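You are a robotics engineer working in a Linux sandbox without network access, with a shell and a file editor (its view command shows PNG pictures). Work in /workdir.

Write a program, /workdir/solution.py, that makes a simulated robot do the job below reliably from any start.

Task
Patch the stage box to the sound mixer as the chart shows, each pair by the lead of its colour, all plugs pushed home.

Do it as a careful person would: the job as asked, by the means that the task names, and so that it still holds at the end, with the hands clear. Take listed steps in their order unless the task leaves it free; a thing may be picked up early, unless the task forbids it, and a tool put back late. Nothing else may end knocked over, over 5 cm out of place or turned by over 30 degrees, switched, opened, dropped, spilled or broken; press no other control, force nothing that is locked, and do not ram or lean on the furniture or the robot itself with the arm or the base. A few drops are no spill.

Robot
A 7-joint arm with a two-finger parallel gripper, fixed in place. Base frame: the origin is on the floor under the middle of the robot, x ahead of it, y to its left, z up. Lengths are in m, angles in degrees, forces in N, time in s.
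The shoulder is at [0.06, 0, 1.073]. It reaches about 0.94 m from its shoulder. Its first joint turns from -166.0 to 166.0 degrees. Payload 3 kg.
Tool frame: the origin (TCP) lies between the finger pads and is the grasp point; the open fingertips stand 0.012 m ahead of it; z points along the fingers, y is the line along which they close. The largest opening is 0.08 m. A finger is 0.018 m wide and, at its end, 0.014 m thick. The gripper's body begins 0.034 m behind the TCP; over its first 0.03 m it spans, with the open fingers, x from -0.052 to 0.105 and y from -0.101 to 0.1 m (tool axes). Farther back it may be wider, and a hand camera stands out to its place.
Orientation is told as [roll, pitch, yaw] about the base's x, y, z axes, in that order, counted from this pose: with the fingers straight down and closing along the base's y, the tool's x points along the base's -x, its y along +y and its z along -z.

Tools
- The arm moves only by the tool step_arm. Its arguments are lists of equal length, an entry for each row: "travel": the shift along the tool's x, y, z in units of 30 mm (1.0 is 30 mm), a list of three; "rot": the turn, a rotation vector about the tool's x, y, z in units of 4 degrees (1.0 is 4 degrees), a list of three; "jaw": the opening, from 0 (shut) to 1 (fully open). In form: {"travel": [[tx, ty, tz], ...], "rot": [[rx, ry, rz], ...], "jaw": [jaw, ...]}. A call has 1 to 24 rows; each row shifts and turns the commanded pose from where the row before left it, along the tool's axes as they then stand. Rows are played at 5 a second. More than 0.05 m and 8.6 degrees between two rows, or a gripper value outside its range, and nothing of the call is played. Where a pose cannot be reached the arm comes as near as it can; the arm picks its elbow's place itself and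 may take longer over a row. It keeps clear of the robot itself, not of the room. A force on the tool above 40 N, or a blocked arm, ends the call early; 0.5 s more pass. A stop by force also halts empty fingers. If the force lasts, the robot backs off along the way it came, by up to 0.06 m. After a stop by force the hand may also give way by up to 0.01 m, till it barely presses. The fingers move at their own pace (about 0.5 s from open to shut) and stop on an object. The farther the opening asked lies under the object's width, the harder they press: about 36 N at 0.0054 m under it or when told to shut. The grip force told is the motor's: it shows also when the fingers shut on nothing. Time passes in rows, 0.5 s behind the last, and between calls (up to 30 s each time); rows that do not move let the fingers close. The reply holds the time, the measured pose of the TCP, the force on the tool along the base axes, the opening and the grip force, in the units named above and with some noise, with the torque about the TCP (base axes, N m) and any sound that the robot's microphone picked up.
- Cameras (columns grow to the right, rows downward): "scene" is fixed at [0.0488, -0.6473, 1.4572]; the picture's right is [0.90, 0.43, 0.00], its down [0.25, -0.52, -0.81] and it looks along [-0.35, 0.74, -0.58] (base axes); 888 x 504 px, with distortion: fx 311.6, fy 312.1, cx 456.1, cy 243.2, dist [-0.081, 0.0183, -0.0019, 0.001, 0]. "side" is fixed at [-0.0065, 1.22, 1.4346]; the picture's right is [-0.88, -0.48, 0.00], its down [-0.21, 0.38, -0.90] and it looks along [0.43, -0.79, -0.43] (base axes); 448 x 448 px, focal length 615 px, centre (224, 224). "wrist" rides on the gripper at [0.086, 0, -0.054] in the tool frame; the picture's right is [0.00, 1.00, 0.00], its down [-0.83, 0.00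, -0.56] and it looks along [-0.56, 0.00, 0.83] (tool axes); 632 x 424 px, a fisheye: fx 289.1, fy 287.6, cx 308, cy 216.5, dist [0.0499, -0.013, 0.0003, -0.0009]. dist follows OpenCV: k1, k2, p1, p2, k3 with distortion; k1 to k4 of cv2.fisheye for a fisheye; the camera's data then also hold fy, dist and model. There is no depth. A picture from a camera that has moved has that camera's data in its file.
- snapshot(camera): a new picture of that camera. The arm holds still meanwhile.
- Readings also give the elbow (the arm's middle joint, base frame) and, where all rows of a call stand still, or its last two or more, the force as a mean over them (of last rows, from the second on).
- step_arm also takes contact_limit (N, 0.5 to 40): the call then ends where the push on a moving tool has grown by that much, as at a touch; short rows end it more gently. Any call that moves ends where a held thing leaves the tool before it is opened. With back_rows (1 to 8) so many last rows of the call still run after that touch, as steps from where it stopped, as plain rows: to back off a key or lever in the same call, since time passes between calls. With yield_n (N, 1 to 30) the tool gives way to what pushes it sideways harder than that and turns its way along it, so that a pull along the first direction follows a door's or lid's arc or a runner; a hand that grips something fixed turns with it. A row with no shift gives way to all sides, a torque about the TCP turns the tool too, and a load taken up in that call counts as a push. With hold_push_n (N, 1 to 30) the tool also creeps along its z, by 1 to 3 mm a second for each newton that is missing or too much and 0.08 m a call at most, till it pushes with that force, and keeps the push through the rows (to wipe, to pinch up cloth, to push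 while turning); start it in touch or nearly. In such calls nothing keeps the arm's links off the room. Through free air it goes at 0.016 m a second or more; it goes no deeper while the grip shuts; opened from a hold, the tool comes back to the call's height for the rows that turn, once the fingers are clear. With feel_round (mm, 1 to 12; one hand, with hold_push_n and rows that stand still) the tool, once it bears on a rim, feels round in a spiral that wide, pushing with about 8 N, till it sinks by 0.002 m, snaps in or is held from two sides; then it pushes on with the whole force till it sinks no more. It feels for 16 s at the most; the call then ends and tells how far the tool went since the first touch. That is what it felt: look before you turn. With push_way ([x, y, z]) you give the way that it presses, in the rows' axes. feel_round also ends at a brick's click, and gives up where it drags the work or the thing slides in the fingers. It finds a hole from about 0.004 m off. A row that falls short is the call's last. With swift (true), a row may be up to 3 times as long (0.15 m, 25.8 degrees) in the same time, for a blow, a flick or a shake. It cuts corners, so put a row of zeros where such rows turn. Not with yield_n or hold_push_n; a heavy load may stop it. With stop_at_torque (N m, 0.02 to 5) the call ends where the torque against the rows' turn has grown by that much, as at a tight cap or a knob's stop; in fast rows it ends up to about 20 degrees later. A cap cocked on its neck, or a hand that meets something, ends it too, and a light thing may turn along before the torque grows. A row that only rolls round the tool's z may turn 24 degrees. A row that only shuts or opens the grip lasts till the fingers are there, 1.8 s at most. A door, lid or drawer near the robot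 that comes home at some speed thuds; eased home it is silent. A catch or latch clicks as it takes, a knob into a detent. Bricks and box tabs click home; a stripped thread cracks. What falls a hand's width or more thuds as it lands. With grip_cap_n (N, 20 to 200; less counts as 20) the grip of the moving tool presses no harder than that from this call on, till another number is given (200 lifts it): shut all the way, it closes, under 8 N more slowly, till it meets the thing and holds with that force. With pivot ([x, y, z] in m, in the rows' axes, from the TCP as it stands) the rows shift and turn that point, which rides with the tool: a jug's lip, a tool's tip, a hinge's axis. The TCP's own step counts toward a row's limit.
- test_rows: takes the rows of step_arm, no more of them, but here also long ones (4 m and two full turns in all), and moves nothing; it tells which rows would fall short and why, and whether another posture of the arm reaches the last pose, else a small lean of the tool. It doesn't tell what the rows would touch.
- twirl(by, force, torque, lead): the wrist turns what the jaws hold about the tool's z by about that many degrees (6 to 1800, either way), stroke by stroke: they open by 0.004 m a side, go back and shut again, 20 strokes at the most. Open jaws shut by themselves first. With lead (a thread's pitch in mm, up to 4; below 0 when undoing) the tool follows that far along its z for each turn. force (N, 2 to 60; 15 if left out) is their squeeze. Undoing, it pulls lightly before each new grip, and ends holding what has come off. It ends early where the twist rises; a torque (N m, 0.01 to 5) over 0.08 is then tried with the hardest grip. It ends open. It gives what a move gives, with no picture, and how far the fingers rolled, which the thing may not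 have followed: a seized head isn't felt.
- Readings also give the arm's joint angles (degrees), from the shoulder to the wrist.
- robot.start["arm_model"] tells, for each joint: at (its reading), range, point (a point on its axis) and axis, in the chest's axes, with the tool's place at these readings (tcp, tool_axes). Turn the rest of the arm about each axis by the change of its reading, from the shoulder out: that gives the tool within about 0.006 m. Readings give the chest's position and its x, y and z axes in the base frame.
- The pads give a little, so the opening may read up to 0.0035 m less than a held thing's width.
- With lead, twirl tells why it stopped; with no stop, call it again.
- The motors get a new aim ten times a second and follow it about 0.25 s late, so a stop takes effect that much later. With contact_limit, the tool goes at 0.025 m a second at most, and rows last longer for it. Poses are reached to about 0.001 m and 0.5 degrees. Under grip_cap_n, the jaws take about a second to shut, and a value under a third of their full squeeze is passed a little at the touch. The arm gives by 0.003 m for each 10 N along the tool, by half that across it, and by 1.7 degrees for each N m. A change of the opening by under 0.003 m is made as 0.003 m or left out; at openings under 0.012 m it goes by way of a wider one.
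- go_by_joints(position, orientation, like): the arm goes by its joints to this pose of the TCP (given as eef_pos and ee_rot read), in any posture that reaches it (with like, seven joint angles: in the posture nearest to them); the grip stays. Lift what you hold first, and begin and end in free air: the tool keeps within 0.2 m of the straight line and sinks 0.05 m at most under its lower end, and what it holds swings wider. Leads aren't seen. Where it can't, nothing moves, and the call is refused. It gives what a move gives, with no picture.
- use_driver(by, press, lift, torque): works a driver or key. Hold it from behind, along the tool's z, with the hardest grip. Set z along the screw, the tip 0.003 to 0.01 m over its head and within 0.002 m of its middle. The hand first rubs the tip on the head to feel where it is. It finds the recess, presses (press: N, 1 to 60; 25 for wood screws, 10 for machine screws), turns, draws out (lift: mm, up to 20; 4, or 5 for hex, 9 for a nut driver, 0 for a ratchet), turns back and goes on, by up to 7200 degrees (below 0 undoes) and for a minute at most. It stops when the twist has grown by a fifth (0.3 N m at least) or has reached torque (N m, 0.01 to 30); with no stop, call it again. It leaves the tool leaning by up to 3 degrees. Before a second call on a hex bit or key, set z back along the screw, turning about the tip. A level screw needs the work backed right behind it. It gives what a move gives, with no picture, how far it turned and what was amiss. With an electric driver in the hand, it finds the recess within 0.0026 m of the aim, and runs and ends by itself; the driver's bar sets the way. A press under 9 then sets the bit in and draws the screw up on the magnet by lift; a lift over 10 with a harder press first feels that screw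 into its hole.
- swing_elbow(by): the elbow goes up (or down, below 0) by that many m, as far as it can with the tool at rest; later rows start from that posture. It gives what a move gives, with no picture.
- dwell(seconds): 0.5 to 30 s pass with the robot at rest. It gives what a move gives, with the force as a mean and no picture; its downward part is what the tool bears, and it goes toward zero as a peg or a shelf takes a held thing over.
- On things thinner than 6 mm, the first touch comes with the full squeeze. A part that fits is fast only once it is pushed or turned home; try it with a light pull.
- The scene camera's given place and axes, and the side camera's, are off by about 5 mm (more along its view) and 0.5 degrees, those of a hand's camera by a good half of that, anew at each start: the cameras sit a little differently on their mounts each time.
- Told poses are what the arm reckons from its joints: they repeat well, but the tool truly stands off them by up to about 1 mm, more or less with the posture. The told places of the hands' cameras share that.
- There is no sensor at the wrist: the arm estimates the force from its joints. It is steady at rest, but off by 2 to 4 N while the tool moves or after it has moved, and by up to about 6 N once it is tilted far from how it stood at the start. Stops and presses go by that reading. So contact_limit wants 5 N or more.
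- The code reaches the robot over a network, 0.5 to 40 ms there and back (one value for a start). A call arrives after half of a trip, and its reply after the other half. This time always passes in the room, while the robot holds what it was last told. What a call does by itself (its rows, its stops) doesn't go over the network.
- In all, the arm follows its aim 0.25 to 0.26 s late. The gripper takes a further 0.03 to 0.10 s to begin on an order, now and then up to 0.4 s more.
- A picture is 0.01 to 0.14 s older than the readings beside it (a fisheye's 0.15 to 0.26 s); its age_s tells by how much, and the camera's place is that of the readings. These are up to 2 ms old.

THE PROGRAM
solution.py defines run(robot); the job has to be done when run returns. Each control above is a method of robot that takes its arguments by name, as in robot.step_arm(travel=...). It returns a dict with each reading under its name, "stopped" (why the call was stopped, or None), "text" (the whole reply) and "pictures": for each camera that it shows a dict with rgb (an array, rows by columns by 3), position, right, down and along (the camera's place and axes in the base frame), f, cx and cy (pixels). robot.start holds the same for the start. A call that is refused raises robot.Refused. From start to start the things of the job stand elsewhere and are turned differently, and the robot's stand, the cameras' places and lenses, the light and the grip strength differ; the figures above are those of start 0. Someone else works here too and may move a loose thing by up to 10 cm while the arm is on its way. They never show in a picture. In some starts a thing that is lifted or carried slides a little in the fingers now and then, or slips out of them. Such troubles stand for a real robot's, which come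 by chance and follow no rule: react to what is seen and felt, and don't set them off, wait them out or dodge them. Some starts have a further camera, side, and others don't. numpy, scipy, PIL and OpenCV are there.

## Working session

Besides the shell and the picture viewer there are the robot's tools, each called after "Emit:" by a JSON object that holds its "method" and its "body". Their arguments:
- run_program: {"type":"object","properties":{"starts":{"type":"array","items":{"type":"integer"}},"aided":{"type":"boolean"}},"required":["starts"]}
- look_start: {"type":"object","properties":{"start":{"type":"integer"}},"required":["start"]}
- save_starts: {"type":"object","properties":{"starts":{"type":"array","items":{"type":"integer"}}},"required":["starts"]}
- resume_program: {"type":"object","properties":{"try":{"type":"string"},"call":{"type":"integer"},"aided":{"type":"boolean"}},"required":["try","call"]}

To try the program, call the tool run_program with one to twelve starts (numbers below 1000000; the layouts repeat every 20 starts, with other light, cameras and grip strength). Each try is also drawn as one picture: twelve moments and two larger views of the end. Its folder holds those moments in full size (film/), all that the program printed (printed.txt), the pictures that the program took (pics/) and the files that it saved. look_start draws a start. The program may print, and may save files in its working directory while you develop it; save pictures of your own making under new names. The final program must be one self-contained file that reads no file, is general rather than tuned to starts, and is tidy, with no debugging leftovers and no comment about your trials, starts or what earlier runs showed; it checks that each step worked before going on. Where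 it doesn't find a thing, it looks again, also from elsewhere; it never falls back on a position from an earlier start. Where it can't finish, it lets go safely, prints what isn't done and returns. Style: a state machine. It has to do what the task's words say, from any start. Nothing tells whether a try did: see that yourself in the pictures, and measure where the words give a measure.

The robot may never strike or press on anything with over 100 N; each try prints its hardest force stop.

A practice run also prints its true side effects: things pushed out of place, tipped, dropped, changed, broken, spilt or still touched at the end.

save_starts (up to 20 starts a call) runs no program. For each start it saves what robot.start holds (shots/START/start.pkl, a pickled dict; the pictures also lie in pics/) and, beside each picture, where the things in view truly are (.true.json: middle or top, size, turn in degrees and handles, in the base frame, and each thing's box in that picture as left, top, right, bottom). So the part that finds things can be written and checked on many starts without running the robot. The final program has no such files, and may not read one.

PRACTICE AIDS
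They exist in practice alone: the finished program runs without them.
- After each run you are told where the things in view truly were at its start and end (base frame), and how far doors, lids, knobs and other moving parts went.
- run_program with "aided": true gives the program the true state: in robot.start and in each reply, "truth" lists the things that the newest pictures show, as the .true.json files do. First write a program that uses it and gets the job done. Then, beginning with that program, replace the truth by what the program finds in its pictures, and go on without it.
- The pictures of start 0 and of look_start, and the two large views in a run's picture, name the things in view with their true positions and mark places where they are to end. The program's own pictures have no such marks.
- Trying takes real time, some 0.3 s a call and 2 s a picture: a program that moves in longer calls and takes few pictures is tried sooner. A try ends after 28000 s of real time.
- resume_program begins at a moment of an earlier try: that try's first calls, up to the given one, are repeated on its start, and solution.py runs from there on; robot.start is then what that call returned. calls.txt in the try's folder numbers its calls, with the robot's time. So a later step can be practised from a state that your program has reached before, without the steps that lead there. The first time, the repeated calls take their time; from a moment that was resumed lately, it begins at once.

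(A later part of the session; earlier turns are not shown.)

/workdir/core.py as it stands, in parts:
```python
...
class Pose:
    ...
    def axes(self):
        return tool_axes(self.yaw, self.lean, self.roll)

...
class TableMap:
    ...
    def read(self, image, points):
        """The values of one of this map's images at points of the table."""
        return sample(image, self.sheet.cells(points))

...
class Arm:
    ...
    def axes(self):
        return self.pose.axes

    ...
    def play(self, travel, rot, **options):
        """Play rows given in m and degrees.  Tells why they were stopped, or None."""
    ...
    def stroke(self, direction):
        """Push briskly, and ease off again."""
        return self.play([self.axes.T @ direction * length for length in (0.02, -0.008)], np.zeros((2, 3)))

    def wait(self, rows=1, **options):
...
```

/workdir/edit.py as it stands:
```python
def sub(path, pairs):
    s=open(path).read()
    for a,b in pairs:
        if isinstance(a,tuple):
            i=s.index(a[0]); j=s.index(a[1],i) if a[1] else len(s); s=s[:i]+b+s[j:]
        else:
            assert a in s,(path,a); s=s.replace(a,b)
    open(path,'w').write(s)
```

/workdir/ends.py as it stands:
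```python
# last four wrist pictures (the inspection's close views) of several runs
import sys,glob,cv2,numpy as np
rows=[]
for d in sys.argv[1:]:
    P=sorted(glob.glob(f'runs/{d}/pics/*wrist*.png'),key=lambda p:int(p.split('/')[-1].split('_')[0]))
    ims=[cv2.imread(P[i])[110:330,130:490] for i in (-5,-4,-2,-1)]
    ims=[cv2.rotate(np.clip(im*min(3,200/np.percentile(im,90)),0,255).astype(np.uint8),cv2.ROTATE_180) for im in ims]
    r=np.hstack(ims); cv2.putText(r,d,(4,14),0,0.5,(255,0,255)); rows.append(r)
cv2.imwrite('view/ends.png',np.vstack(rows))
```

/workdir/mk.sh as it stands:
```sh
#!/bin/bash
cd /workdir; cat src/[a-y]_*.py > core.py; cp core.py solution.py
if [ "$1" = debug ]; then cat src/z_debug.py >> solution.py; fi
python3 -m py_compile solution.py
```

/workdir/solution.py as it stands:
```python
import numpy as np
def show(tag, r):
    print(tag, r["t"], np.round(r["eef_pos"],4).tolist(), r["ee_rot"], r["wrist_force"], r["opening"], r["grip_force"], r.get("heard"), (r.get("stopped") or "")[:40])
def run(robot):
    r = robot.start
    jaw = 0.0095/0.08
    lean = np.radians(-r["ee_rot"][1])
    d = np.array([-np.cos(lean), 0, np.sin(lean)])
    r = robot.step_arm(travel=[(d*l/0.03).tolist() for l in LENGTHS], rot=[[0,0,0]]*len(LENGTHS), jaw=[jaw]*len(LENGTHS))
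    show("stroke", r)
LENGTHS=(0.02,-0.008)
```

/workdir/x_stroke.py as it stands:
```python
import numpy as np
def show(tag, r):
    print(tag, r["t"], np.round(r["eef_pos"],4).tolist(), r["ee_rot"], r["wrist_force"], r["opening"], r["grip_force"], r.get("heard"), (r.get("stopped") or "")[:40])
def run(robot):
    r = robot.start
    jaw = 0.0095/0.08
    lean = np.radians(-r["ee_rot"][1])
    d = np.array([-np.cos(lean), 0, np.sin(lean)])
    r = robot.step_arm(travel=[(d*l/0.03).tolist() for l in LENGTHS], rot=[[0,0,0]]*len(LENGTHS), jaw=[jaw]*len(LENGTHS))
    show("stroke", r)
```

```bash
cd /workdir && (cat x_stroke.py; echo "LENGTHS=(0.012,-0.005)") > solution.py
```

```text
(no output)
```

Emit:
{"method": "resume_program", "body": {"try": "044_start1103", "call": 252}}

```text
start 1103: the program ran to its end; ended at 352 s after 1 calls; force stops 1, the hardest at 40 N; side effects: pb red b is still touched; picture: runs/048_start1103/film.png
truly, at the start (base frame, m): red lead middle [0.422, 0.549, 0.743]; red plug middle [0.224, 0.761, 0.747], turned -137.0 degrees; red plug middle [0.621, 0.339, 0.747], turned 44.0 degrees; yellow lead middle [0.416, 0.385, 0.743]; yellow plug middle [0.204, 0.583, 0.747], turned -135.0 degrees; yellow plug middle [0.628, 0.188, 0.747], turned 51.0 degrees; green lead middle [0.459, 0.566, 0.743]; green plug middle [0.258, 0.775, 0.747], turned -137.0 degrees; green plug middle [0.661, 0.358, 0.747], turned 45.0 degrees; blue lead middle [0.475, 0.431, 0.744]; blue plug middle [0.255, 0.62, 0.747], turned 44.0 degrees; blue plug middle [0.689, 0.236, 0.747], turned -132.0 degrees; white lead middle [0.539, 0.449, 0.743]; white plug middle [0.339, 0.659, 0.747], turned 53.0 degrees; white plug middle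 [0.74, 0.24, 0.747], turned 56.0 degrees; orange lead middle [0.387, 0.49, 0.743]
truly, at the end (base frame, m): red lead middle [0.416, 0.553, 0.749]; red plug middle [0.219, 0.755, 0.747], turned 47.0 degrees; red plug middle [0.6, 0.472, 0.78], turned 137.0 degrees; yellow lead middle [0.331, 0.515, 0.75]; yellow plug middle [0.122, 0.699, 0.747], turned 42.0 degrees; yellow plug middle [0.572, 0.501, 0.78], turned 163.0 degrees; green lead middle [0.459, 0.566, 0.743]; green plug middle [0.258, 0.775, 0.747], turned -137.0 degrees; green plug middle [0.661, 0.358, 0.747], turned 44.0 degrees; blue lead middle [0.466, 0.424, 0.744]; blue plug middle [0.257, 0.623, 0.747], turned 42.0 degrees; blue plug middle [0.689, 0.24, 0.747], turned -125.0 degrees; white lead middle [0.54, 0.45, 0.743]; white plug middle [0.34, 0.66, 0.747], turned -136.0 degrees; white plug middle [0.74, 0.241, 0.747], turned 44.0 degrees; orange lead middle [0.554, 0.35, 0.75]
stroke 351.6 [0.5743, 0.4494, 0.7841] [0.2, -3.1, 43.5] [-3.3, -1.5, 1.1] 0.0101 0.1 snap stopped in row 2: the force on the tool
```

```bash
cd /workdir; (cat x_stroke.py; echo "LENGTHS=(0.016,-0.0064)") > solution.py
```

```text
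(no output)
```

Emit:
{"method": "resume_program", "body": {"try": "044_start1103", "call": 252}}

```text
start 1103: the program ran to its end; ended at 352 s after 1 calls; force stops 1, the hardest at 40 N; side effects: pb red b is still touched; picture: runs/049_start1103/film.png
truly, at the start (base frame, m): red lead middle [0.422, 0.549, 0.743]; red plug middle [0.224, 0.761, 0.747], turned -137.0 degrees; red plug middle [0.621, 0.339, 0.747], turned 44.0 degrees; yellow lead middle [0.416, 0.385, 0.743]; yellow plug middle [0.204, 0.583, 0.747], turned -135.0 degrees; yellow plug middle [0.628, 0.188, 0.747], turned 51.0 degrees; green lead middle [0.459, 0.566, 0.743]; green plug middle [0.258, 0.775, 0.747], turned -137.0 degrees; green plug middle [0.661, 0.358, 0.747], turned 45.0 degrees; blue lead middle [0.475, 0.431, 0.744]; blue plug middle [0.255, 0.62, 0.747], turned 44.0 degrees; blue plug middle [0.689, 0.236, 0.747], turned -132.0 degrees; white lead middle [0.539, 0.449, 0.743]; white plug middle [0.339, 0.659, 0.747], turned 53.0 degrees; white plug middle [0.74, 0.24, 0.747], turned 56.0 degrees; orange lead middle [0.387, 0.49, 0.743]
truly, at the end (base frame, m): red lead middle [0.416, 0.553, 0.749]; red plug middle [0.219, 0.755, 0.747], turned 47.0 degrees; red plug middle [0.601, 0.474, 0.78], turned 137.0 degrees; yellow lead middle [0.331, 0.516, 0.75]; yellow plug middle [0.122, 0.699, 0.747], turned 42.0 degrees; yellow plug middle [0.574, 0.503, 0.78], turned 162.0 degrees; green lead middle [0.459, 0.566, 0.743]; green plug middle [0.258, 0.775, 0.747], turned -137.0 degrees; green plug middle [0.661, 0.358, 0.747], turned 44.0 degrees; blue lead middle [0.466, 0.424, 0.744]; blue plug middle [0.257, 0.623, 0.747],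 turned 42.0 degrees; blue plug middle [0.689, 0.24, 0.747], turned -124.0 degrees; white lead middle [0.54, 0.45, 0.743]; white plug middle [0.34, 0.66, 0.747], turned -136.0 degrees; white plug middle [0.74, 0.241, 0.747], turned 44.0 degrees; orange lead middle [0.554, 0.35, 0.75]
stroke 351.6 [0.5753, 0.4509, 0.7841] [0.1, -3.0, 43.5] [-2.7, -1.5, 2.7] 0.0101 0.6 snap stopped in row 2: the force on the tool
```

```bash
cd /workdir && cat > e52.py <<'EOF'
from edit import sub
sub('src/e_arm.py', [('''        """Push briskly, and ease off again."""
        return self.play([self.axes.T @ direction * length for length in (0.02, -0.008)], np.zeros((2, 3)))
''', '''        """Push briskly, the less far the harder the push already is, and ease off again."""
        push = -direction @ self.reading["wrist_force"]
        length = np.clip(0.0013 * (30 - push), 0.008, 0.02)
        return self.play(np.outer([length, -0.4 * length], direction @ self.axes), np.zeros((2, 3)))
''')])
EOF
PYTHONPATH=. python e52.py && ./mk.sh debug && python -c "import ast;ast.parse(open('solution.py').read())" && grep -n "def stroke" -A6 core.py
```

```text
988:    def stroke(self, direction):
989-        """Push briskly, the less far the harder the push already is, and ease off again."""
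990-        push = -direction @ self.reading["wrist_force"]
991-        length = np.clip(0.0013 * (30 - push), 0.008, 0.02)
992-        return self.play(np.outer([length, -0.4 * length], direction @ self.axes), np.zeros((2, 3)))
993-
994-    def wait(self, rows=1, **options):
```

Emit:
{"method": "run_program", "body": {"starts": [1103,1104,1109,1110,1111,1112,1113,1114,1115,1116,1117,1118]}}

```text
start 1103: the program ran to its end; ended at 1013 s after 719 calls; force stops 0; side effects: none; picture: runs/050_start1103/film.png
truly, at the start (base frame, m): red lead middle [0.422, 0.549, 0.743]; red plug middle [0.224, 0.761, 0.747], turned -137.0 degrees; red plug middle [0.621, 0.339, 0.747], turned 44.0 degrees; yellow lead middle [0.416, 0.385, 0.743]; yellow plug middle [0.204, 0.583, 0.747], turned -135.0 degrees; yellow plug middle [0.628, 0.188, 0.747], turned 51.0 degrees; green lead middle [0.459, 0.566, 0.743]; green plug middle [0.258, 0.775, 0.747], turned -137.0 degrees; green plug middle [0.661, 0.358, 0.747], turned 45.0 degrees; blue lead middle [0.475, 0.431, 0.744]; blue plug middle [0.255, 0.62, 0.747], turned 44.0 degrees; blue plug middle [0.689, 0.236, 0.747], turned -132.0 degrees; white lead middle [0.539, 0.449, 0.743]; white plug middle [0.339, 0.659, 0.747], turned 53.0 degrees; white plug middle [0.74, 0.24, 0.747], turned 56.0 degrees; orange lead middle [0.387, 0.49, 0.743]
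truly, at the end (base frame, m): red lead middle [0.388, 0.516, 0.757]; red plug middle [0.369, 0.72, 0.78], turned -35.0 degrees; red plug middle [0.599, 0.472, 0.78], turned -53.0 degrees; yellow lead middle [0.387, 0.494, 0.758]; yellow plug middle [0.402, 0.697, 0.78], turned -33.0 degrees; yellow plug middle [0.572, 0.501, 0.78], turned 145.0 degrees; green lead middle [0.454, 0.469, 0.757]; green plug middle [0.434, 0.674, 0.78], turned -33.0 degrees; green plug middle [0.654, 0.413, 0.78], turned 133.0 degrees; blue lead middle [0.48, 0.424, 0.76]; blue plug middle [0.467, 0.651, 0.78], turned -14.0 degrees; blue plug middle [0.682, 0.384, 0.78], turned -49.0 degrees; white lead middle [0.506, 0.414, 0.757]; white plug middle [0.5, 0.628, 0.78], turned -31.0 degrees; white plug middle [0.627, 0.442, 0.78], turned -49.0 degrees; orange lead middle [0.521, 0.382, 0.759]
All leads are plugged in as the chart shows.
dry0 y1 dro1 o0 mar1 pur1 mar1 r1 maw0 w0 b0 mag1 maw1 w1 mag1 g1 mag0 g0 y0 b1 o1 r0 | pics 120 calls 719 cpu 68 track min 0.88 margin 0.35

start 1104: the program ran to its end; ended at 1196 s after 832 calls; force stops 1, the hardest at 40 N; side effects: none; picture: runs/050_start1104/film.png
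truly, at the start (base frame, m): red lead middle [0.346, 0.512, 0.743]; red plug middle [0.137, 0.712, 0.747], turned -134.0 degrees; red plug middle [0.557, 0.312, 0.747], turned 47.0 degrees; yellow lead middle [0.43, 0.303, 0.743]; yellow plug middle [0.225, 0.509, 0.747], turned -137.0 degrees; yellow plug middle [0.635, 0.099, 0.747], turned 47.0 degrees; green lead middle [0.399, 0.579, 0.743]; green plug middle [0.23, 0.808, 0.747], turned 26.0 degrees; green plug middle [0.594, 0.365, 0.747], turned -143.0 degrees; blue lead middle [0.427, 0.417, 0.743]; blue plug middle [0.218, 0.618, 0.747], turned 55.0 degrees; blue plug middle [0.636, 0.216, 0.747], turned -136.0 degrees; white lead middle [0.484, 0.472, 0.743]; white plug middle [0.257, 0.652, 0.747], turned 59.0 degrees; white plug middle [0.711, 0.292, 0.747], turned -139.0 degrees; orange lead middle [0.273, 0.504, 0.743]
truly, at the end (base frame, m): red lead middle [0.318, 0.536, 0.756]; red plug middle [0.301, 0.753, 0.78], turned -51.0 degrees; red plug middle [0.522, 0.478, 0.78], turned -48.0 degrees; yellow lead middle [0.302, 0.525, 0.756]; yellow plug middle [0.325, 0.721, 0.78], turned -50.0 degrees; yellow plug middle [0.495, 0.507, 0.78], turned -56.0 degrees; green lead middle [0.38, 0.477, 0.755]; green plug middle [0.348, 0.688, 0.78], turned -51.0 degrees; green plug middle [0.577, 0.42, 0.78], turned 135.0 degrees; blue lead middle [0.393, 0.442, 0.757]; blue plug middle [0.372, 0.656, 0.78], turned 100.0 degrees; blue plug middle [0.605, 0.391, 0.78], turned -49.0 degrees; white lead middle [0.432, 0.471, 0.758]; white plug middle [0.395, 0.624, 0.78], turned -52.0 degrees; white plug middle [0.55, 0.449, 0.78], turned -46.0 degrees; orange lead middle [0.422, 0.389, 0.758]
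All leads are plugged in as the chart shows.
dry0 y1 dro1 puo1 dro1 o0 puo0 o0 mar1 r1 maw0 w0 b0 mag1 maw1 w1 g1 mag0 g0 may0 y0 pry0 b1 o1 r0 | pics 134 calls 832 cpu 76 track min 0.93 margin 0.42

start 1109: the program ran to its end; ended at 985 s after 704 calls; force stops 0; side effects: none; picture: runs/050_start1109/film.png
truly, at the start (base frame, m): red lead middle [0.356, 0.521, 0.743]; red plug middle [0.153, 0.728, 0.747], turned -136.0 degrees; red plug middle [0.559, 0.314, 0.747], turned 45.0 degrees; yellow lead middle [0.391, 0.372, 0.743]; yellow plug middle [0.183, 0.575, 0.747], turned -136.0 degrees; yellow plug middle [0.599, 0.17, 0.747], turned 48.0 degrees; green lead middle [0.41, 0.564, 0.743]; green plug middle [0.206, 0.77, 0.747], turned -136.0 degrees; green plug middle [0.625, 0.371, 0.747], turned 52.0 degrees; blue lead middle [0.428, 0.422, 0.743]; blue plug middle [0.221, 0.626, 0.747], turned 55.0 degrees; blue plug middle [0.634, 0.219, 0.747], turned -137.0 degrees; white lead middle [0.505, 0.437, 0.743]; white plug middle [0.282, 0.623, 0.747], turned 67.0 degrees; white plug middle [0.729, 0.253, 0.747], turned -133.0 degrees; orange lead middle [0.306, 0.478, 0.743]
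truly, at the end (base frame, m): red lead middle [0.35, 0.53, 0.758]; red plug middle [0.308, 0.741, 0.78], turned 140.0 degrees; red plug middle [0.565, 0.501, 0.78], turned 135.0 degrees; yellow lead middle [0.337, 0.521, 0.759]; yellow plug middle [0.337, 0.714, 0.78], turned 112.0 degrees; yellow plug middle [0.537, 0.53, 0.78], turned -80.0 degrees; green lead middle [0.403, 0.487, 0.756]; green plug middle [0.367, 0.687, 0.78], turned -42.0 degrees; green plug middle [0.62, 0.444, 0.78], turned 144.0 degrees; blue lead middle [0.435, 0.443, 0.758]; blue plug middle [0.396, 0.66, 0.78], turned 131.0 degrees; blue plug middle [0.648, 0.415, 0.78], turned -49.0 degrees; white lead middle [0.445, 0.432, 0.754]; white plug middle [0.426, 0.633, 0.78], turned -1.0 degrees; white plug middle [0.593, 0.472, 0.78], turned -47.0 degrees; orange lead middle [0.471, 0.396, 0.758]
All leads are plugged in as the chart shows.
dry0 y1 dro1 o0 r1 w0 b0 mag1 pug1 mag1 w1 g1 mag0 g0 y0 b1 prb1 o1 r0 prr0 | pics 112 calls 704 cpu 60 track min 0.90 margin 0.38

start 1110: the program ran to its end; ended at 911 s after 655 calls; force stops 0; side effects: none; picture: runs/050_start1110/film.png
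truly, at the start (base frame, m): red lead middle [0.374, 0.574, 0.743]; red plug middle [0.174, 0.785, 0.747], turned -136.0 degrees; red plug middle [0.581, 0.37, 0.747], turned 48.0 degrees; yellow lead middle [0.399, 0.415, 0.743]; yellow plug middle [0.19, 0.616, 0.747], turned -135.0 degrees; yellow plug middle [0.61, 0.216, 0.747], turned 49.0 degrees; green lead middle [0.415, 0.621, 0.743]; green plug middle [0.208, 0.824, 0.747], turned -135.0 degrees; green plug middle [0.624, 0.419, 0.747], turned 46.0 degrees; blue lead middle [0.46, 0.432, 0.743]; blue plug middle [0.264, 0.647, 0.747], turned 56.0 degrees; blue plug middle [0.655, 0.218, 0.747], turned -140.0 degrees; white lead middle [0.479, 0.488, 0.743]; white plug middle [0.276, 0.695, 0.747], turned 54.0 degrees; white plug middle [0.682, 0.281, 0.747], turned 51.0 degrees; orange lead middle [0.339, 0.541, 0.743]
truly, at the end (base frame, m): red lead middle [0.353, 0.555, 0.756]; red plug middle [0.325, 0.766, 0.78], turned -38.0 degrees; red plug middle [0.56, 0.526, 0.78], turned 147.0 degrees; yellow lead middle [0.345, 0.542, 0.757]; yellow plug middle [0.356, 0.741, 0.78], turned -37.0 degrees; yellow plug middle [0.531, 0.554, 0.78], turned -55.0 degrees; green lead middle [0.407, 0.52, 0.755]; green plug middle [0.386, 0.715, 0.78], turned -38.0 degrees; green plug middle [0.617, 0.47, 0.78], turned 137.0 degrees; blue lead middle [0.443, 0.468, 0.758]; blue plug middle [0.417, 0.689, 0.78], turned -37.0 degrees; blue plug middle [0.645, 0.442, 0.78], turned -47.0 degrees; white lead middle [0.496, 0.487, 0.754]; white plug middle [0.448, 0.664, 0.78], turned -37.0 degrees; white plug middle [0.588, 0.498, 0.78], turned -44.0 degrees; orange lead middle [0.477, 0.427, 0.758]
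All leads are plugged in as the chart shows.
dry0 y1 dro1 o0 mar1 r1 maw0 w0 b0 mag1 w1 g1 mag0 g0 y0 b1 o1 r0 | pics 109 calls 655 cpu 59 track min 0.92 margin 0.39

start 1111: the program ran to its end; ended at 1199 s after 830 calls; force stops 0; side effects: none; picture: runs/050_start1111/film.png
truly, at the start (base frame, m): red lead middle [0.296, 0.441, 0.743]; red plug middle [0.09, 0.644, 0.747], turned 44.0 degrees; red plug middle [0.485, 0.222, 0.747], turned -146.0 degrees; yellow lead middle [0.328, 0.283, 0.743]; yellow plug middle [0.126, 0.491, 0.747], turned -137.0 degrees; yellow plug middle [0.531, 0.076, 0.747], turned 47.0 degrees; green lead middle [0.343, 0.497, 0.744]; green plug middle [0.154, 0.717, 0.747], turned -140.0 degrees; green plug middle [0.53, 0.275, 0.747], turned 35.0 degrees; blue lead middle [0.357, 0.357, 0.743]; blue plug middle [0.148, 0.558, 0.747], turned 74.0 degrees; blue plug middle [0.568, 0.159, 0.747], turned -147.0 degrees; white lead middle [0.471, 0.348, 0.743]; white plug middle [0.242, 0.525, 0.747], turned 64.0 degrees; white plug middle [0.701, 0.17, 0.747], turned 109.0 degrees; orange lead middle [0.271, 0.367, 0.743]
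truly, at the end (base frame, m): red lead middle [0.283, 0.425, 0.758]; red plug middle [0.26, 0.622, 0.78], turned -38.0 degrees; red plug middle [0.504, 0.396, 0.78], turned -55.0 degrees; yellow lead middle [0.282, 0.409, 0.758]; yellow plug middle [0.291, 0.597, 0.78], turned -36.0 degrees; yellow plug middle [0.48, 0.428, 0.78], turned 129.0 degrees; green lead middle [0.349, 0.448, 0.76]; green plug middle [0.323, 0.572, 0.78], turned 141.0 degrees; green plug middle [0.551, 0.331, 0.78], turned 125.0 degrees; blue lead middle [0.377, 0.329, 0.759]; blue plug middle [0.354, 0.547, 0.78], turned 126.0 degrees; blue plug middle [0.575, 0.299, 0.78], turned -55.0 degrees; white lead middle [0.388, 0.324, 0.762]; white plug middle [0.385, 0.523, 0.78], turned -36.0 degrees; white plug middle [0.528, 0.363, 0.78], turned -55.0 degrees; orange lead middle [0.4, 0.29, 0.759]
All leads are plugged in as the chart shows.
dry0 y1 dro1 o0 r1 maw0 w0 b0 mag1 w1! maw1 w1 g1 mag0 pug0 mag0 pug0 mag0 pug0 mag0 pug0 y0 b1 o1 mag0 pug0 mag0 pug0 mag0 pug0 r0 g0 | pics 130 calls 830 cpu 81 track min 0.91 margin 0.36

start 1112: the program ran to its end; ended at 902 s after 662 calls; force stops 0; side effects: none; picture: runs/050_start1112/film.png
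truly, at the start (base frame, m): red lead middle [0.506, 0.218, 0.743]; red plug middle [0.501, 0.508, 0.747], turned -179.0 degrees; red plug middle [0.513, -0.071, 0.747], turned 2.0 degrees; yellow lead middle [0.428, 0.119, 0.743]; yellow plug middle [0.436, 0.409, 0.747], turned 177.0 degrees; yellow plug middle [0.421, -0.17, 0.747], turned 1.0 degrees; green lead middle [0.6, 0.259, 0.743]; green plug middle [0.623, 0.548, 0.747], turned 175.0 degrees; green plug middle [0.579, -0.031, 0.747], turned -4.0 degrees; blue lead middle [0.489, 0.13, 0.743]; blue plug middle [0.489, 0.42, 0.747], turned 10.0 degrees; blue plug middle [0.489, -0.16, 0.747], turned 178.0 degrees; white lead middle [0.565, 0.058, 0.743]; white plug middle [0.557, 0.348, 0.747], turned 10.0 degrees; white plug middle [0.572, -0.232, 0.747], turned 14.0 degrees; orange lead middle [0.457, 0.229, 0.743]
truly, at the end (base frame, m): red lead middle [0.505, 0.263, 0.758]; red plug middle [0.624, 0.421, 0.78], turned -86.0 degrees; red plug middle [0.646, 0.08, 0.78], turned 121.0 degrees; yellow lead middle [0.495, 0.256, 0.76]; yellow plug middle [0.624, 0.381, 0.78], turned 55.0 degrees; yellow plug middle [0.654, 0.119, 0.78], turned 106.0 degrees; green lead middle [0.503, 0.196, 0.758]; green plug middle [0.624, 0.341, 0.78], turned -90.0 degrees; green plug middle [0.629, 0.002, 0.78], turned -102.0 degrees; blue lead middle [0.489, 0.135, 0.759]; blue plug middle [0.624, 0.301, 0.78], turned 88.0 degrees; blue plug middle [0.621, -0.037, 0.78], turned -104.0 degrees; white lead middle [0.499, 0.115, 0.757]; white plug middle [0.625, 0.261, 0.78], turned -88.0 degrees; white plug middle [0.637, 0.041, 0.78], turned -103.0 degrees; orange lead middle [0.478, 0.085, 0.757]
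All leads are plugged in as the chart shows.
dry0 y1 dro1 o0 r1 maw0 w0 b0 mag1 w1 g1 mag0 g0 y0 b1 o1 r0 | pics 108 calls 662 cpu 57 track min 0.90 margin 0.39

start 1113: the program ran to its end; ended at 970 s after 689 calls; force stops 0; side effects: none; picture: runs/050_start1113/film.png
truly, at the start (base frame, m): red lead middle [0.287, 0.576, 0.743]; red plug middle [0.074, 0.773, 0.747], turned -133.0 degrees; red plug middle [0.502, 0.381, 0.747], turned 49.0 degrees; yellow lead middle [0.438, 0.378, 0.745]; yellow plug middle [0.203, 0.54, 0.747], turned 46.0 degrees; yellow plug middle [0.661, 0.2, 0.747], turned -139.0 degrees; green lead middle [0.338, 0.591, 0.745]; green plug middle [0.146, 0.805, 0.747], turned -132.0 degrees; green plug middle [0.481, 0.342, 0.747], turned 18.0 degrees; blue lead middle [0.392, 0.417, 0.743]; blue plug middle [0.2, 0.634, 0.747], turned 47.0 degrees; blue plug middle [0.585, 0.201, 0.747], turned -140.0 degrees; white lead middle [0.483, 0.469, 0.743]; white plug middle [0.263, 0.658, 0.747], turned 50.0 degrees; white plug middle [0.704, 0.281, 0.747], turned 123.0 degrees; orange lead middle [0.296, 0.471, 0.743]
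truly, at the end (base frame, m): red lead middle [0.283, 0.58, 0.757]; red plug middle [0.259, 0.776, 0.78], turned -40.0 degrees; red plug middle [0.504, 0.553, 0.78], turned -51.0 degrees; yellow lead middle [0.279, 0.566, 0.758]; yellow plug middle [0.29, 0.751, 0.78], turned -35.0 degrees; yellow plug middle [0.478, 0.583, 0.78], turned 135.0 degrees; green lead middle [0.357, 0.532, 0.762]; green plug middle [0.321, 0.726, 0.78], turned 139.0 degrees; green plug middle [0.558, 0.494, 0.78], turned 134.0 degrees; blue lead middle [0.379, 0.482, 0.76]; blue plug middle [0.352, 0.701, 0.78], turned -28.0 degrees; blue plug middle [0.585, 0.464, 0.78], turned -50.0 degrees; white lead middle [0.394, 0.473, 0.756]; white plug middle [0.383, 0.675, 0.78], turned -26.0 degrees; white plug middle [0.531, 0.523, 0.78], turned -50.0 degrees; orange lead middle [0.414, 0.44, 0.757]
All leads are plugged in as the chart shows.
dro1 mao0 o0 dry0 puy0 may1 may1 y1 r1 maw0 w0 b0 w1 g1 g0 y0 b1 o1 pro1 r0 | pics 114 calls 689 cpu 66 track min 0.93 margin 0.41

start 1114: the program ran to its end; ended at 951 s after 686 calls; force stops 0; side effects: none; picture: runs/050_start1114/film.png
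truly, at the start (base frame, m): red lead middle [0.321, 0.435, 0.744]; red plug middle [0.112, 0.63, 0.747], turned -140.0 degrees; red plug middle [0.573, 0.303, 0.747], turned -11.0 degrees; yellow lead middle [0.265, 0.326, 0.743]; yellow plug middle [0.062, 0.533, 0.747], turned -137.0 degrees; yellow plug middle [0.47, 0.121, 0.747], turned 47.0 degrees; green lead middle [0.376, 0.466, 0.743]; green plug middle [0.169, 0.668, 0.747], turned -134.0 degrees; green plug middle [0.586, 0.266, 0.747], turned 48.0 degrees; blue lead middle [0.401, 0.315, 0.743]; blue plug middle [0.197, 0.52, 0.747], turned 49.0 degrees; blue plug middle [0.615, 0.118, 0.747], turned -136.0 degrees; white lead middle [0.423, 0.356, 0.743]; white plug middle [0.207, 0.549, 0.747], turned 52.0 degrees; white plug middle [0.638, 0.161, 0.747], turned -139.0 degrees; orange lead middle [0.311, 0.356, 0.743]
truly, at the end (base frame, m): red lead middle [0.277, 0.436, 0.757]; red plug middle [0.247, 0.644, 0.78], turned -38.0 degrees; red plug middle [0.487, 0.415, 0.78], turned -49.0 degrees; yellow lead middle [0.269, 0.426, 0.758]; yellow plug middle [0.277, 0.618, 0.78], turned -30.0 degrees; yellow plug middle [0.459, 0.443, 0.78], turned 148.0 degrees; green lead middle [0.336, 0.394, 0.756]; green plug middle [0.307, 0.592, 0.78], turned -40.0 degrees; green plug middle [0.544, 0.358, 0.78], turned 136.0 degrees; blue lead middle [0.366, 0.349, 0.758]; blue plug middle [0.337, 0.565, 0.78], turned -33.0 degrees; blue plug middle [0.572, 0.33, 0.78], turned -47.0 degrees; white lead middle [0.407, 0.365, 0.755]; white plug middle [0.367, 0.539, 0.78], turned -38.0 degrees; white plug middle [0.516, 0.387, 0.78], turned -45.0 degrees; orange lead middle [0.398, 0.307, 0.758]
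All leads are plugged in as the chart shows.
dry0 mar1 y1 dro1 mao0 o0 r1 maw0 w0 b0 mag1 w1 g1 mag0 g0 y0 b1 o1 r0 | pics 112 calls 686 cpu 62 track min 0.89 margin 0.35

start 1115: the program ran to its end; ended at 1054 s after 735 calls; force stops 0; side effects: none; picture: runs/050_start1115/film.png
truly, at the start (base frame, m): red lead middle [0.383, 0.578, 0.744]; red plug middle [0.211, 0.811, 0.747], turned -144.0 degrees; red plug middle [0.588, 0.376, 0.747], turned 52.0 degrees; yellow lead middle [0.415, 0.315, 0.743]; yellow plug middle [0.215, 0.526, 0.747], turned -138.0 degrees; yellow plug middle [0.615, 0.106, 0.747], turned 46.0 degrees; green lead middle [0.38, 0.586, 0.743]; green plug middle [0.165, 0.78, 0.747], turned -133.0 degrees; green plug middle [0.61, 0.411, 0.747], turned 58.0 degrees; blue lead middle [0.411, 0.428, 0.743]; blue plug middle [0.198, 0.625, 0.747], turned 78.0 degrees; blue plug middle [0.594, 0.206, 0.747], turned -154.0 degrees; white lead middle [0.506, 0.387, 0.743]; white plug middle [0.321, 0.61, 0.747], turned -140.0 degrees; white plug middle [0.693, 0.167, 0.747], turned 37.0 degrees; orange lead middle [0.333, 0.435, 0.743]
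truly, at the end (base frame, m): red lead middle [0.34, 0.523, 0.756]; red plug middle [0.294, 0.718, 0.78], turned 137.0 degrees; red plug middle [0.565, 0.49, 0.78], turned 130.0 degrees; yellow lead middle [0.331, 0.505, 0.759]; yellow plug middle [0.323, 0.691, 0.78], turned -33.0 degrees; yellow plug middle [0.54, 0.521, 0.78], turned 157.0 degrees; green lead middle [0.393, 0.472, 0.76]; green plug middle [0.352, 0.664, 0.78], turned 9.0 degrees; green plug middle [0.614, 0.426, 0.78], turned 128.0 degrees; blue lead middle [0.42, 0.421, 0.758]; blue plug middle [0.382, 0.636, 0.78], turned 25.0 degrees; blue plug middle [0.638, 0.395, 0.78], turned -55.0 degrees; white lead middle [0.428, 0.421, 0.757]; white plug middle [0.411, 0.609, 0.78], turned -41.0 degrees; white plug middle [0.589, 0.458, 0.78], turned -53.0 degrees; orange lead middle [0.45, 0.378, 0.757]
All leads are plugged in as the chart shows.
dry0 mag1 pug1 tug0 y1 dro1 o0 maw0 w0 mag1 mar1 r1 b0 w1 g1 g0 y0 b1 o1 mar0 r0 | pics 119 calls 735 cpu 66 track min 0.90 margin 0.35

start 1116: the program ran to its end; ended at 918 s after 657 calls; force stops 0; side effects: none; picture: runs/050_start1116/film.png
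truly, at the start (base frame, m): red lead middle [0.279, 0.461, 0.743]; red plug middle [0.078, 0.67, 0.747], turned -136.0 degrees; red plug middle [0.481, 0.254, 0.747], turned 45.0 degrees; yellow lead middle [0.285, 0.312, 0.743]; yellow plug middle [0.074, 0.51, 0.747], turned -135.0 degrees; yellow plug middle [0.497, 0.115, 0.747], turned 49.0 degrees; green lead middle [0.319, 0.508, 0.743]; green plug middle [0.114, 0.713, 0.747], turned -135.0 degrees; green plug middle [0.526, 0.304, 0.747], turned 46.0 degrees; blue lead middle [0.334, 0.378, 0.743]; blue plug middle [0.126, 0.581, 0.747], turned 54.0 degrees; blue plug middle [0.541, 0.176, 0.747], turned -136.0 degrees; white lead middle [0.428, 0.349, 0.743]; white plug middle [0.227, 0.559, 0.747], turned 52.0 degrees; white plug middle [0.628, 0.14, 0.747], turned 56.0 degrees; orange lead middle [0.248, 0.408, 0.743]
truly, at the end (base frame, m): red lead middle [0.266, 0.45, 0.758]; red plug middle [0.222, 0.65, 0.78], turned -8.0 degrees; red plug middle [0.488, 0.426, 0.78], turned 140.0 degrees; yellow lead middle [0.262, 0.43, 0.758]; yellow plug middle [0.252, 0.623, 0.78], turned -36.0 degrees; yellow plug middle [0.458, 0.453, 0.78], turned 143.0 degrees; green lead middle [0.331, 0.4, 0.757]; green plug middle [0.282, 0.597, 0.78], turned -40.0 degrees; green plug middle [0.547, 0.373, 0.78], turned 143.0 degrees; blue lead middle [0.359, 0.362, 0.758]; blue plug middle [0.312, 0.57, 0.78], turned 136.0 degrees; blue plug middle [0.577, 0.346, 0.78], turned -46.0 degrees; white lead middle [0.368, 0.399, 0.756]; white plug middle [0.342, 0.543, 0.78], turned -37.0 degrees; white plug middle [0.518, 0.4, 0.78], turned -41.0 degrees; orange lead middle [0.398, 0.314, 0.757]
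All leads are plugged in as the chart shows.
dry0 y1 dro1 o0 r1 maw0 w0 b0 mag1 w1 g1 mag0 g0 y0 b1 o1 r0 | pics 106 calls 657 cpu 56 track min 0.91 margin 0.40

start 1117: the program ran to its end; ended at 1119 s after 776 calls; force stops 0; side effects: none; picture: runs/050_start1117/film.png
truly, at the start (base frame, m): red lead middle [0.404, 0.531, 0.743]; red plug middle [0.198, 0.735, 0.747], turned -135.0 degrees; red plug middle [0.612, 0.329, 0.747], turned 46.0 degrees; yellow lead middle [0.4, 0.413, 0.743]; yellow plug middle [0.196, 0.62, 0.747], turned -138.0 degrees; yellow plug middle [0.604, 0.208, 0.747], turned 56.0 degrees; green lead middle [0.464, 0.61, 0.744]; green plug middle [0.274, 0.829, 0.747], turned -139.0 degrees; green plug middle [0.616, 0.368, 0.747], turned 8.0 degrees; blue lead middle [0.481, 0.402, 0.743]; blue plug middle [0.278, 0.61, 0.747], turned 54.0 degrees; blue plug middle [0.681, 0.192, 0.747], turned -139.0 degrees; white lead middle [0.553, 0.485, 0.743]; white plug middle [0.328, 0.668, 0.747], turned -137.0 degrees; white plug middle [0.778, 0.302, 0.747], turned 52.0 degrees; orange lead middle [0.328, 0.511, 0.744]
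truly, at the end (base frame, m): red lead middle [0.388, 0.56, 0.759]; red plug middle [0.362, 0.762, 0.78], turned -55.0 degrees; red plug middle [0.609, 0.515, 0.78], turned 135.0 degrees; yellow lead middle [0.377, 0.546, 0.758]; yellow plug middle [0.386, 0.73, 0.78], turned -29.0 degrees; yellow plug middle [0.584, 0.545, 0.78], turned 139.0 degrees; green lead middle [0.439, 0.505, 0.756]; green plug middle [0.41, 0.698, 0.78], turned -51.0 degrees; green plug middle [0.66, 0.453, 0.78], turned 132.0 degrees; blue lead middle [0.465, 0.46, 0.757]; blue plug middle [0.434, 0.667, 0.78], turned -48.0 degrees; blue plug middle [0.685, 0.422, 0.78], turned -52.0 degrees; white lead middle [0.489, 0.497, 0.757]; white plug middle [0.459, 0.635, 0.78], turned -50.0 degrees; white plug middle [0.635, 0.484, 0.78], turned -50.0 degrees; orange lead middle [0.493, 0.408, 0.758]
All leads are plugged in as the chart shows.
dry0 may1 dro1 mao0 puo0 mao0 o0 y1 mar1 r1 maw0 puw0 maw0 w0 b0 mag1 w1 g1 mag0 pug0 mag0 pug0 mag0 g0 y0 b1 o1 r0 | pics 129 calls 776 cpu 77 track min 0.91 margin 0.38

start 1118: the program ran to its end; ended at 1101 s after 756 calls; force stops 0; side effects: none; picture: runs/050_start1118/film.png
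truly, at the start (base frame, m): red lead middle [0.405, 0.518, 0.745]; red plug middle [0.232, 0.75, 0.747], turned 32.0 degrees; red plug middle [0.552, 0.273, 0.747], turned -141.0 degrees; yellow lead middle [0.421, 0.381, 0.743]; yellow plug middle [0.215, 0.585, 0.747], turned -139.0 degrees; yellow plug middle [0.628, 0.178, 0.747], turned 54.0 degrees; green lead middle [0.504, 0.536, 0.743]; green plug middle [0.3, 0.741, 0.747], turned -135.0 degrees; green plug middle [0.71, 0.332, 0.747], turned 46.0 degrees; blue lead middle [0.552, 0.386, 0.743]; blue plug middle [0.332, 0.575, 0.747], turned 63.0 degrees; blue plug middle [0.772, 0.198, 0.747], turned -134.0 degrees; white lead middle [0.487, 0.481, 0.743]; white plug middle [0.294, 0.698, 0.747], turned 40.0 degrees; white plug middle [0.658, 0.249, 0.747], turned -145.0 degrees; orange lead middle [0.376, 0.507, 0.743]
truly, at the end (base frame, m): red lead middle [0.386, 0.529, 0.756]; red plug middle [0.342, 0.741, 0.78], turned 139.0 degrees; red plug middle [0.598, 0.504, 0.78], turned 138.0 degrees; yellow lead middle [0.375, 0.518, 0.757]; yellow plug middle [0.372, 0.715, 0.78], turned -38.0 degrees; yellow plug middle [0.569, 0.532, 0.78], turned 172.0 degrees; green lead middle [0.454, 0.478, 0.756]; green plug middle [0.403, 0.689, 0.78], turned -38.0 degrees; green plug middle [0.656, 0.449, 0.78], turned 148.0 degrees; blue lead middle [0.474, 0.445, 0.757]; blue plug middle [0.433, 0.663, 0.78], turned 129.0 degrees; blue plug middle [0.685, 0.421, 0.78], turned -46.0 degrees; white lead middle [0.461, 0.503, 0.762]; white plug middle [0.464, 0.637, 0.78], turned -40.0 degrees; white plug middle [0.627, 0.477, 0.78], turned -44.0 degrees; orange lead middle [0.507, 0.404, 0.758]
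All leads are plugged in as the chart shows.
dry0 y1 pry1 dro1 o0! o0! mao0 o0 r1 maw0 w0 b0 maw1 w1 mag1 g1 mag0 g0 y0 b1 o1 r0 | pics 122 calls 756 cpu 69 track min 0.86 margin 0.30
```

```bash
cd /workdir; python ends.py 050_start1103 050_start1104 050_start1109 050_start1110 050_start1111 050_start1112 && cp view/ends.png view/ends1.png && python ends.py 050_start1113 050_start1114 050_start1115 050_start1116 050_start1117 050_start1118; awk '/^move_aside \(.green., 0\)/{p=1} /^(scan)/{p=0} p{print substr($0,1,200)}' runs/050_start1111/trace.txt | grep -v "^  fit" | head -70
```

```text
move_aside ('green', 0) call458 t656
  pic 76
  place ('green', 0) MAKE_ROOM grasp op0.044 yaw-10 lean-0 roll0 w30 -> ([-389.6, 86.1], -4) 0.3s
  descend True miss[-0.1, 0.4, 0.9] F[0.4, -0.6, 2.1]
  call465 t667 {'grip_cap_n': 20} F[0.7, -1.2, 3.7] op0.0293 rot[0.1, -0.4, 33.1] heard=None stop=None 
  call468 t673 {'contact_limit': 7.5} F[2.0, -5.0, 1.5] op0.0293 rot[-0.1, 0.0, 37.8] heard=None stop=stopped in row 5: the force on the tool changed by as much as was asked; the commanded pose now li
  call469 t675 {'contact_limit': 7.5} F[5.7, -5.7, 0.2] op0.0293 rot[-0.2, -0.1, 38.9] heard=None stop=stopped in row 2: the force on the tool changed by as much as was asked; the commanded pose now l
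put_back ('green', 0) call469 t675
let_go ('green', 0) call472 t679
move_aside ('green', 0) call481 t693
  pic 79
  place ('green', 0) MAKE_ROOM grasp op0.044 yaw-36 lean-0 roll0 w30 -> ([-404.7, 81.5], -17) 0.4s
  descend True miss[-0.1, 0.2, 0.1] F[-0.1, -1.2, 1.2]
  call490 t711 {'grip_cap_n': 20} F[-0.3, -0.9, 1.3] op0.0291 rot[-0.2, -0.2, 7.5] heard=None stop=None 
  call493 t716 {'contact_limit': 7.5} F[3.4, -6.8, 0.9] op0.0291 rot[-0.9, -0.4, 15.5] heard=None stop=stopped in row 3: the force on the tool changed by as much as was asked; the commanded pose now l
  call494 t717 {'contact_limit': 7.5} F[6.3, -7.3, 0.5] op0.0291 rot[-0.4, -0.2, 17.9] heard=None stop=stopped in row 2: the force on the tool changed by as much as was asked; the commanded pose now l
put_back ('green', 0) call494 t717
let_go ('green', 0) call497 t722
move_aside ('green', 0) call506 t736
  pic 82
  place ('green', 0) MAKE_ROOM grasp op0.044 yaw-37 lean-0 roll0 w30 -> ([-404.7, 81.5], -18) 0.3s
  descend True miss[0.2, 0.3, 0.5] F[-0.1, -1.6, 2.0]
  call515 t755 {'grip_cap_n': 20} F[0.0, -1.7, 1.5] op0.0291 rot[0.0, 0.0, 6.2] heard=None stop=None 
  call518 t760 {'contact_limit': 7.5} F[3.9, -6.3, 1.2] op0.0291 rot[-0.3, -0.3, 11.7] heard=None stop=stopped in row 3: the force on the tool changed by as much as was asked; the commanded pose now l
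  call519 t761 {'contact_limit': 7.5} F[6.3, -7.8, 0.6] op0.0291 rot[-0.9, -0.3, 16.5] heard=None stop=stopped in row 3: the force on the tool changed by as much as was asked; the commanded pose now l
put_back ('green', 0) call519 t761
let_go ('green', 0) call522 t766
move_aside ('green', 0) call531 t780
  pic 85
  place ('green', 0) MAKE_ROOM grasp op0.044 yaw-35 lean-0 roll0 w30 -> ([-404.7, 81.5], -17) 0.3s
  descend True miss[-0.2, 0.5, -0.6] F[-0.6, -2.0, 0.9]
  call540 t799 {'grip_cap_n': 20} F[-0.9, -1.9, 0.8] op0.0291 rot[0.1, 0.1, 8.2] heard=None stop=None 
  call543 t804 {'contact_limit': 7.5} F[0.1, -0.8, 1.4] op0.0192 rot[0.2, 0.1, 17.1] heard=None stop=stopped in row 3: the held thing left the tool; the commanded pose is now the measured one 
put_back ('green', 0) call543 t804
let_go ('green', 0) call546 t808
move_aside ('green', 0) call672 t977
  pic 106
  place ('green', 0) MAKE_ROOM grasp op0.044 yaw8 lean10 roll0 w30 -> ([-404.2, 94.3], 5) 0.3s
  descend True miss[-1.0, -0.6, -0.5] F[-0.9, -1.9, 2.2]
  call679 t988 {'grip_cap_n': 20} F[-0.8, -1.8, 2.3] op0.0293 rot[0.1, -10.2, 51.3] heard=None stop=None 
  call682 t992 {'contact_limit': 7.5} F[5.3, -7.1, 1.1] op0.0293 rot[-0.9, -9.9, 50.1] heard=None stop=stopped in row 2: the force on the tool changed by as much as was asked; the commanded pose now l
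  call683 t994 {'contact_limit': 7.5} F[6.8, -8.3, 1.2] op0.0293 rot[-0.6, -10.1, 49.6] heard=None stop=stopped in row 2: the force on the tool changed by as much as was asked; the commanded pose now 
put_back ('green', 0) call683 t994
let_go ('green', 0) call686 t998
move_aside ('green', 0) call695 t1012
  pic 109
  place ('green', 0) MAKE_ROOM grasp op0.044 yaw6 lean10 roll0 w30 -> ([-404.4, 89.3], 4) 0.3s
  descend True miss[0.6, -0.7, 0.2] F[-0.1, -1.8, 0.9]
  call702 t1025 {'grip_cap_n': 20} F[1.2, -2.8, 1.2] op0.0291 rot[-0.2, -10.0, 49.6] heard=None stop=None 
  call705 t1030 {'contact_limit': 7.5} F[6.1, -8.0, 1.3] op0.0291 rot[-1.1, -9.8, 48.3] heard=None stop=stopped in row 2: the force on the tool changed by as much as was asked; the commanded pose now 
  call706 t1031 {'contact_limit': 7.5} F[8.8, -8.7, -0.1] op0.0291 rot[-0.8, -9.7, 47.8] heard=None stop=stopped in row 2: the force on the tool changed by as much as was asked; the commanded pose now
put_back ('green', 0) call706 t1031
let_go ('green', 0) call709 t1035
move_aside ('green', 0) call718 t1049
  pic 112
  place ('green', 0) MAKE_ROOM grasp op0.044 yaw6 lean18 roll0 w30 -> ([-404.3, 91.5], 4) 0.3s
  descend True miss[-0.1, 0.4, 0.2] F[1.0, -3.4, 1.4]
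  call725 t1064 {'grip_cap_n': 20} F[0.8, -3.4, 1.8] op0.0291 rot[0.1, -18.0, 49.8] heard=None stop=None 
  call727 t1067 {'contact_limit': 7.5} F[2.2, -6.1, 0.2] op0.0291 rot[-0.3, -17.8, 49.8] heard=None stop=stopped in row 5: the force on the tool changed by as much as was asked; the commanded pose now
  call728 t1068 {'contact_limit': 7.5} F[5.9, -8.5, 0.4] op0.0291 rot[-0.1, -18.1, 50.0] heard=None stop=None 
  call729 t1070 {'contact_limit': 7.5} F[7.1, -11.5, 0.6] op0.0291 rot[-1.0, -17.6, 48.2] heard=None stop=stopped in row 2: the force on the tool changed by as much as was asked; the commanded pose no
  call730 t1071 {'contact_limit': 7.5} F[6.3, -9.5, -0.5] op0.0291 rot[-1.0, -17.5, 47.8] heard=None stop=stopped in row 2: the force on the tool changed by as much as was asked; the commanded pose no
put_back ('green', 0) call730 t1071
  call731 t1072 {} F[-0.1, -3.7, 1.0] op0.008 rot[0.1, -18.1, 49.0] heard=None stop=stopped in row 3: the held thing left the tool; the commanded pose is now the measured one 
let_go ('green', 0) call731 t1072
```

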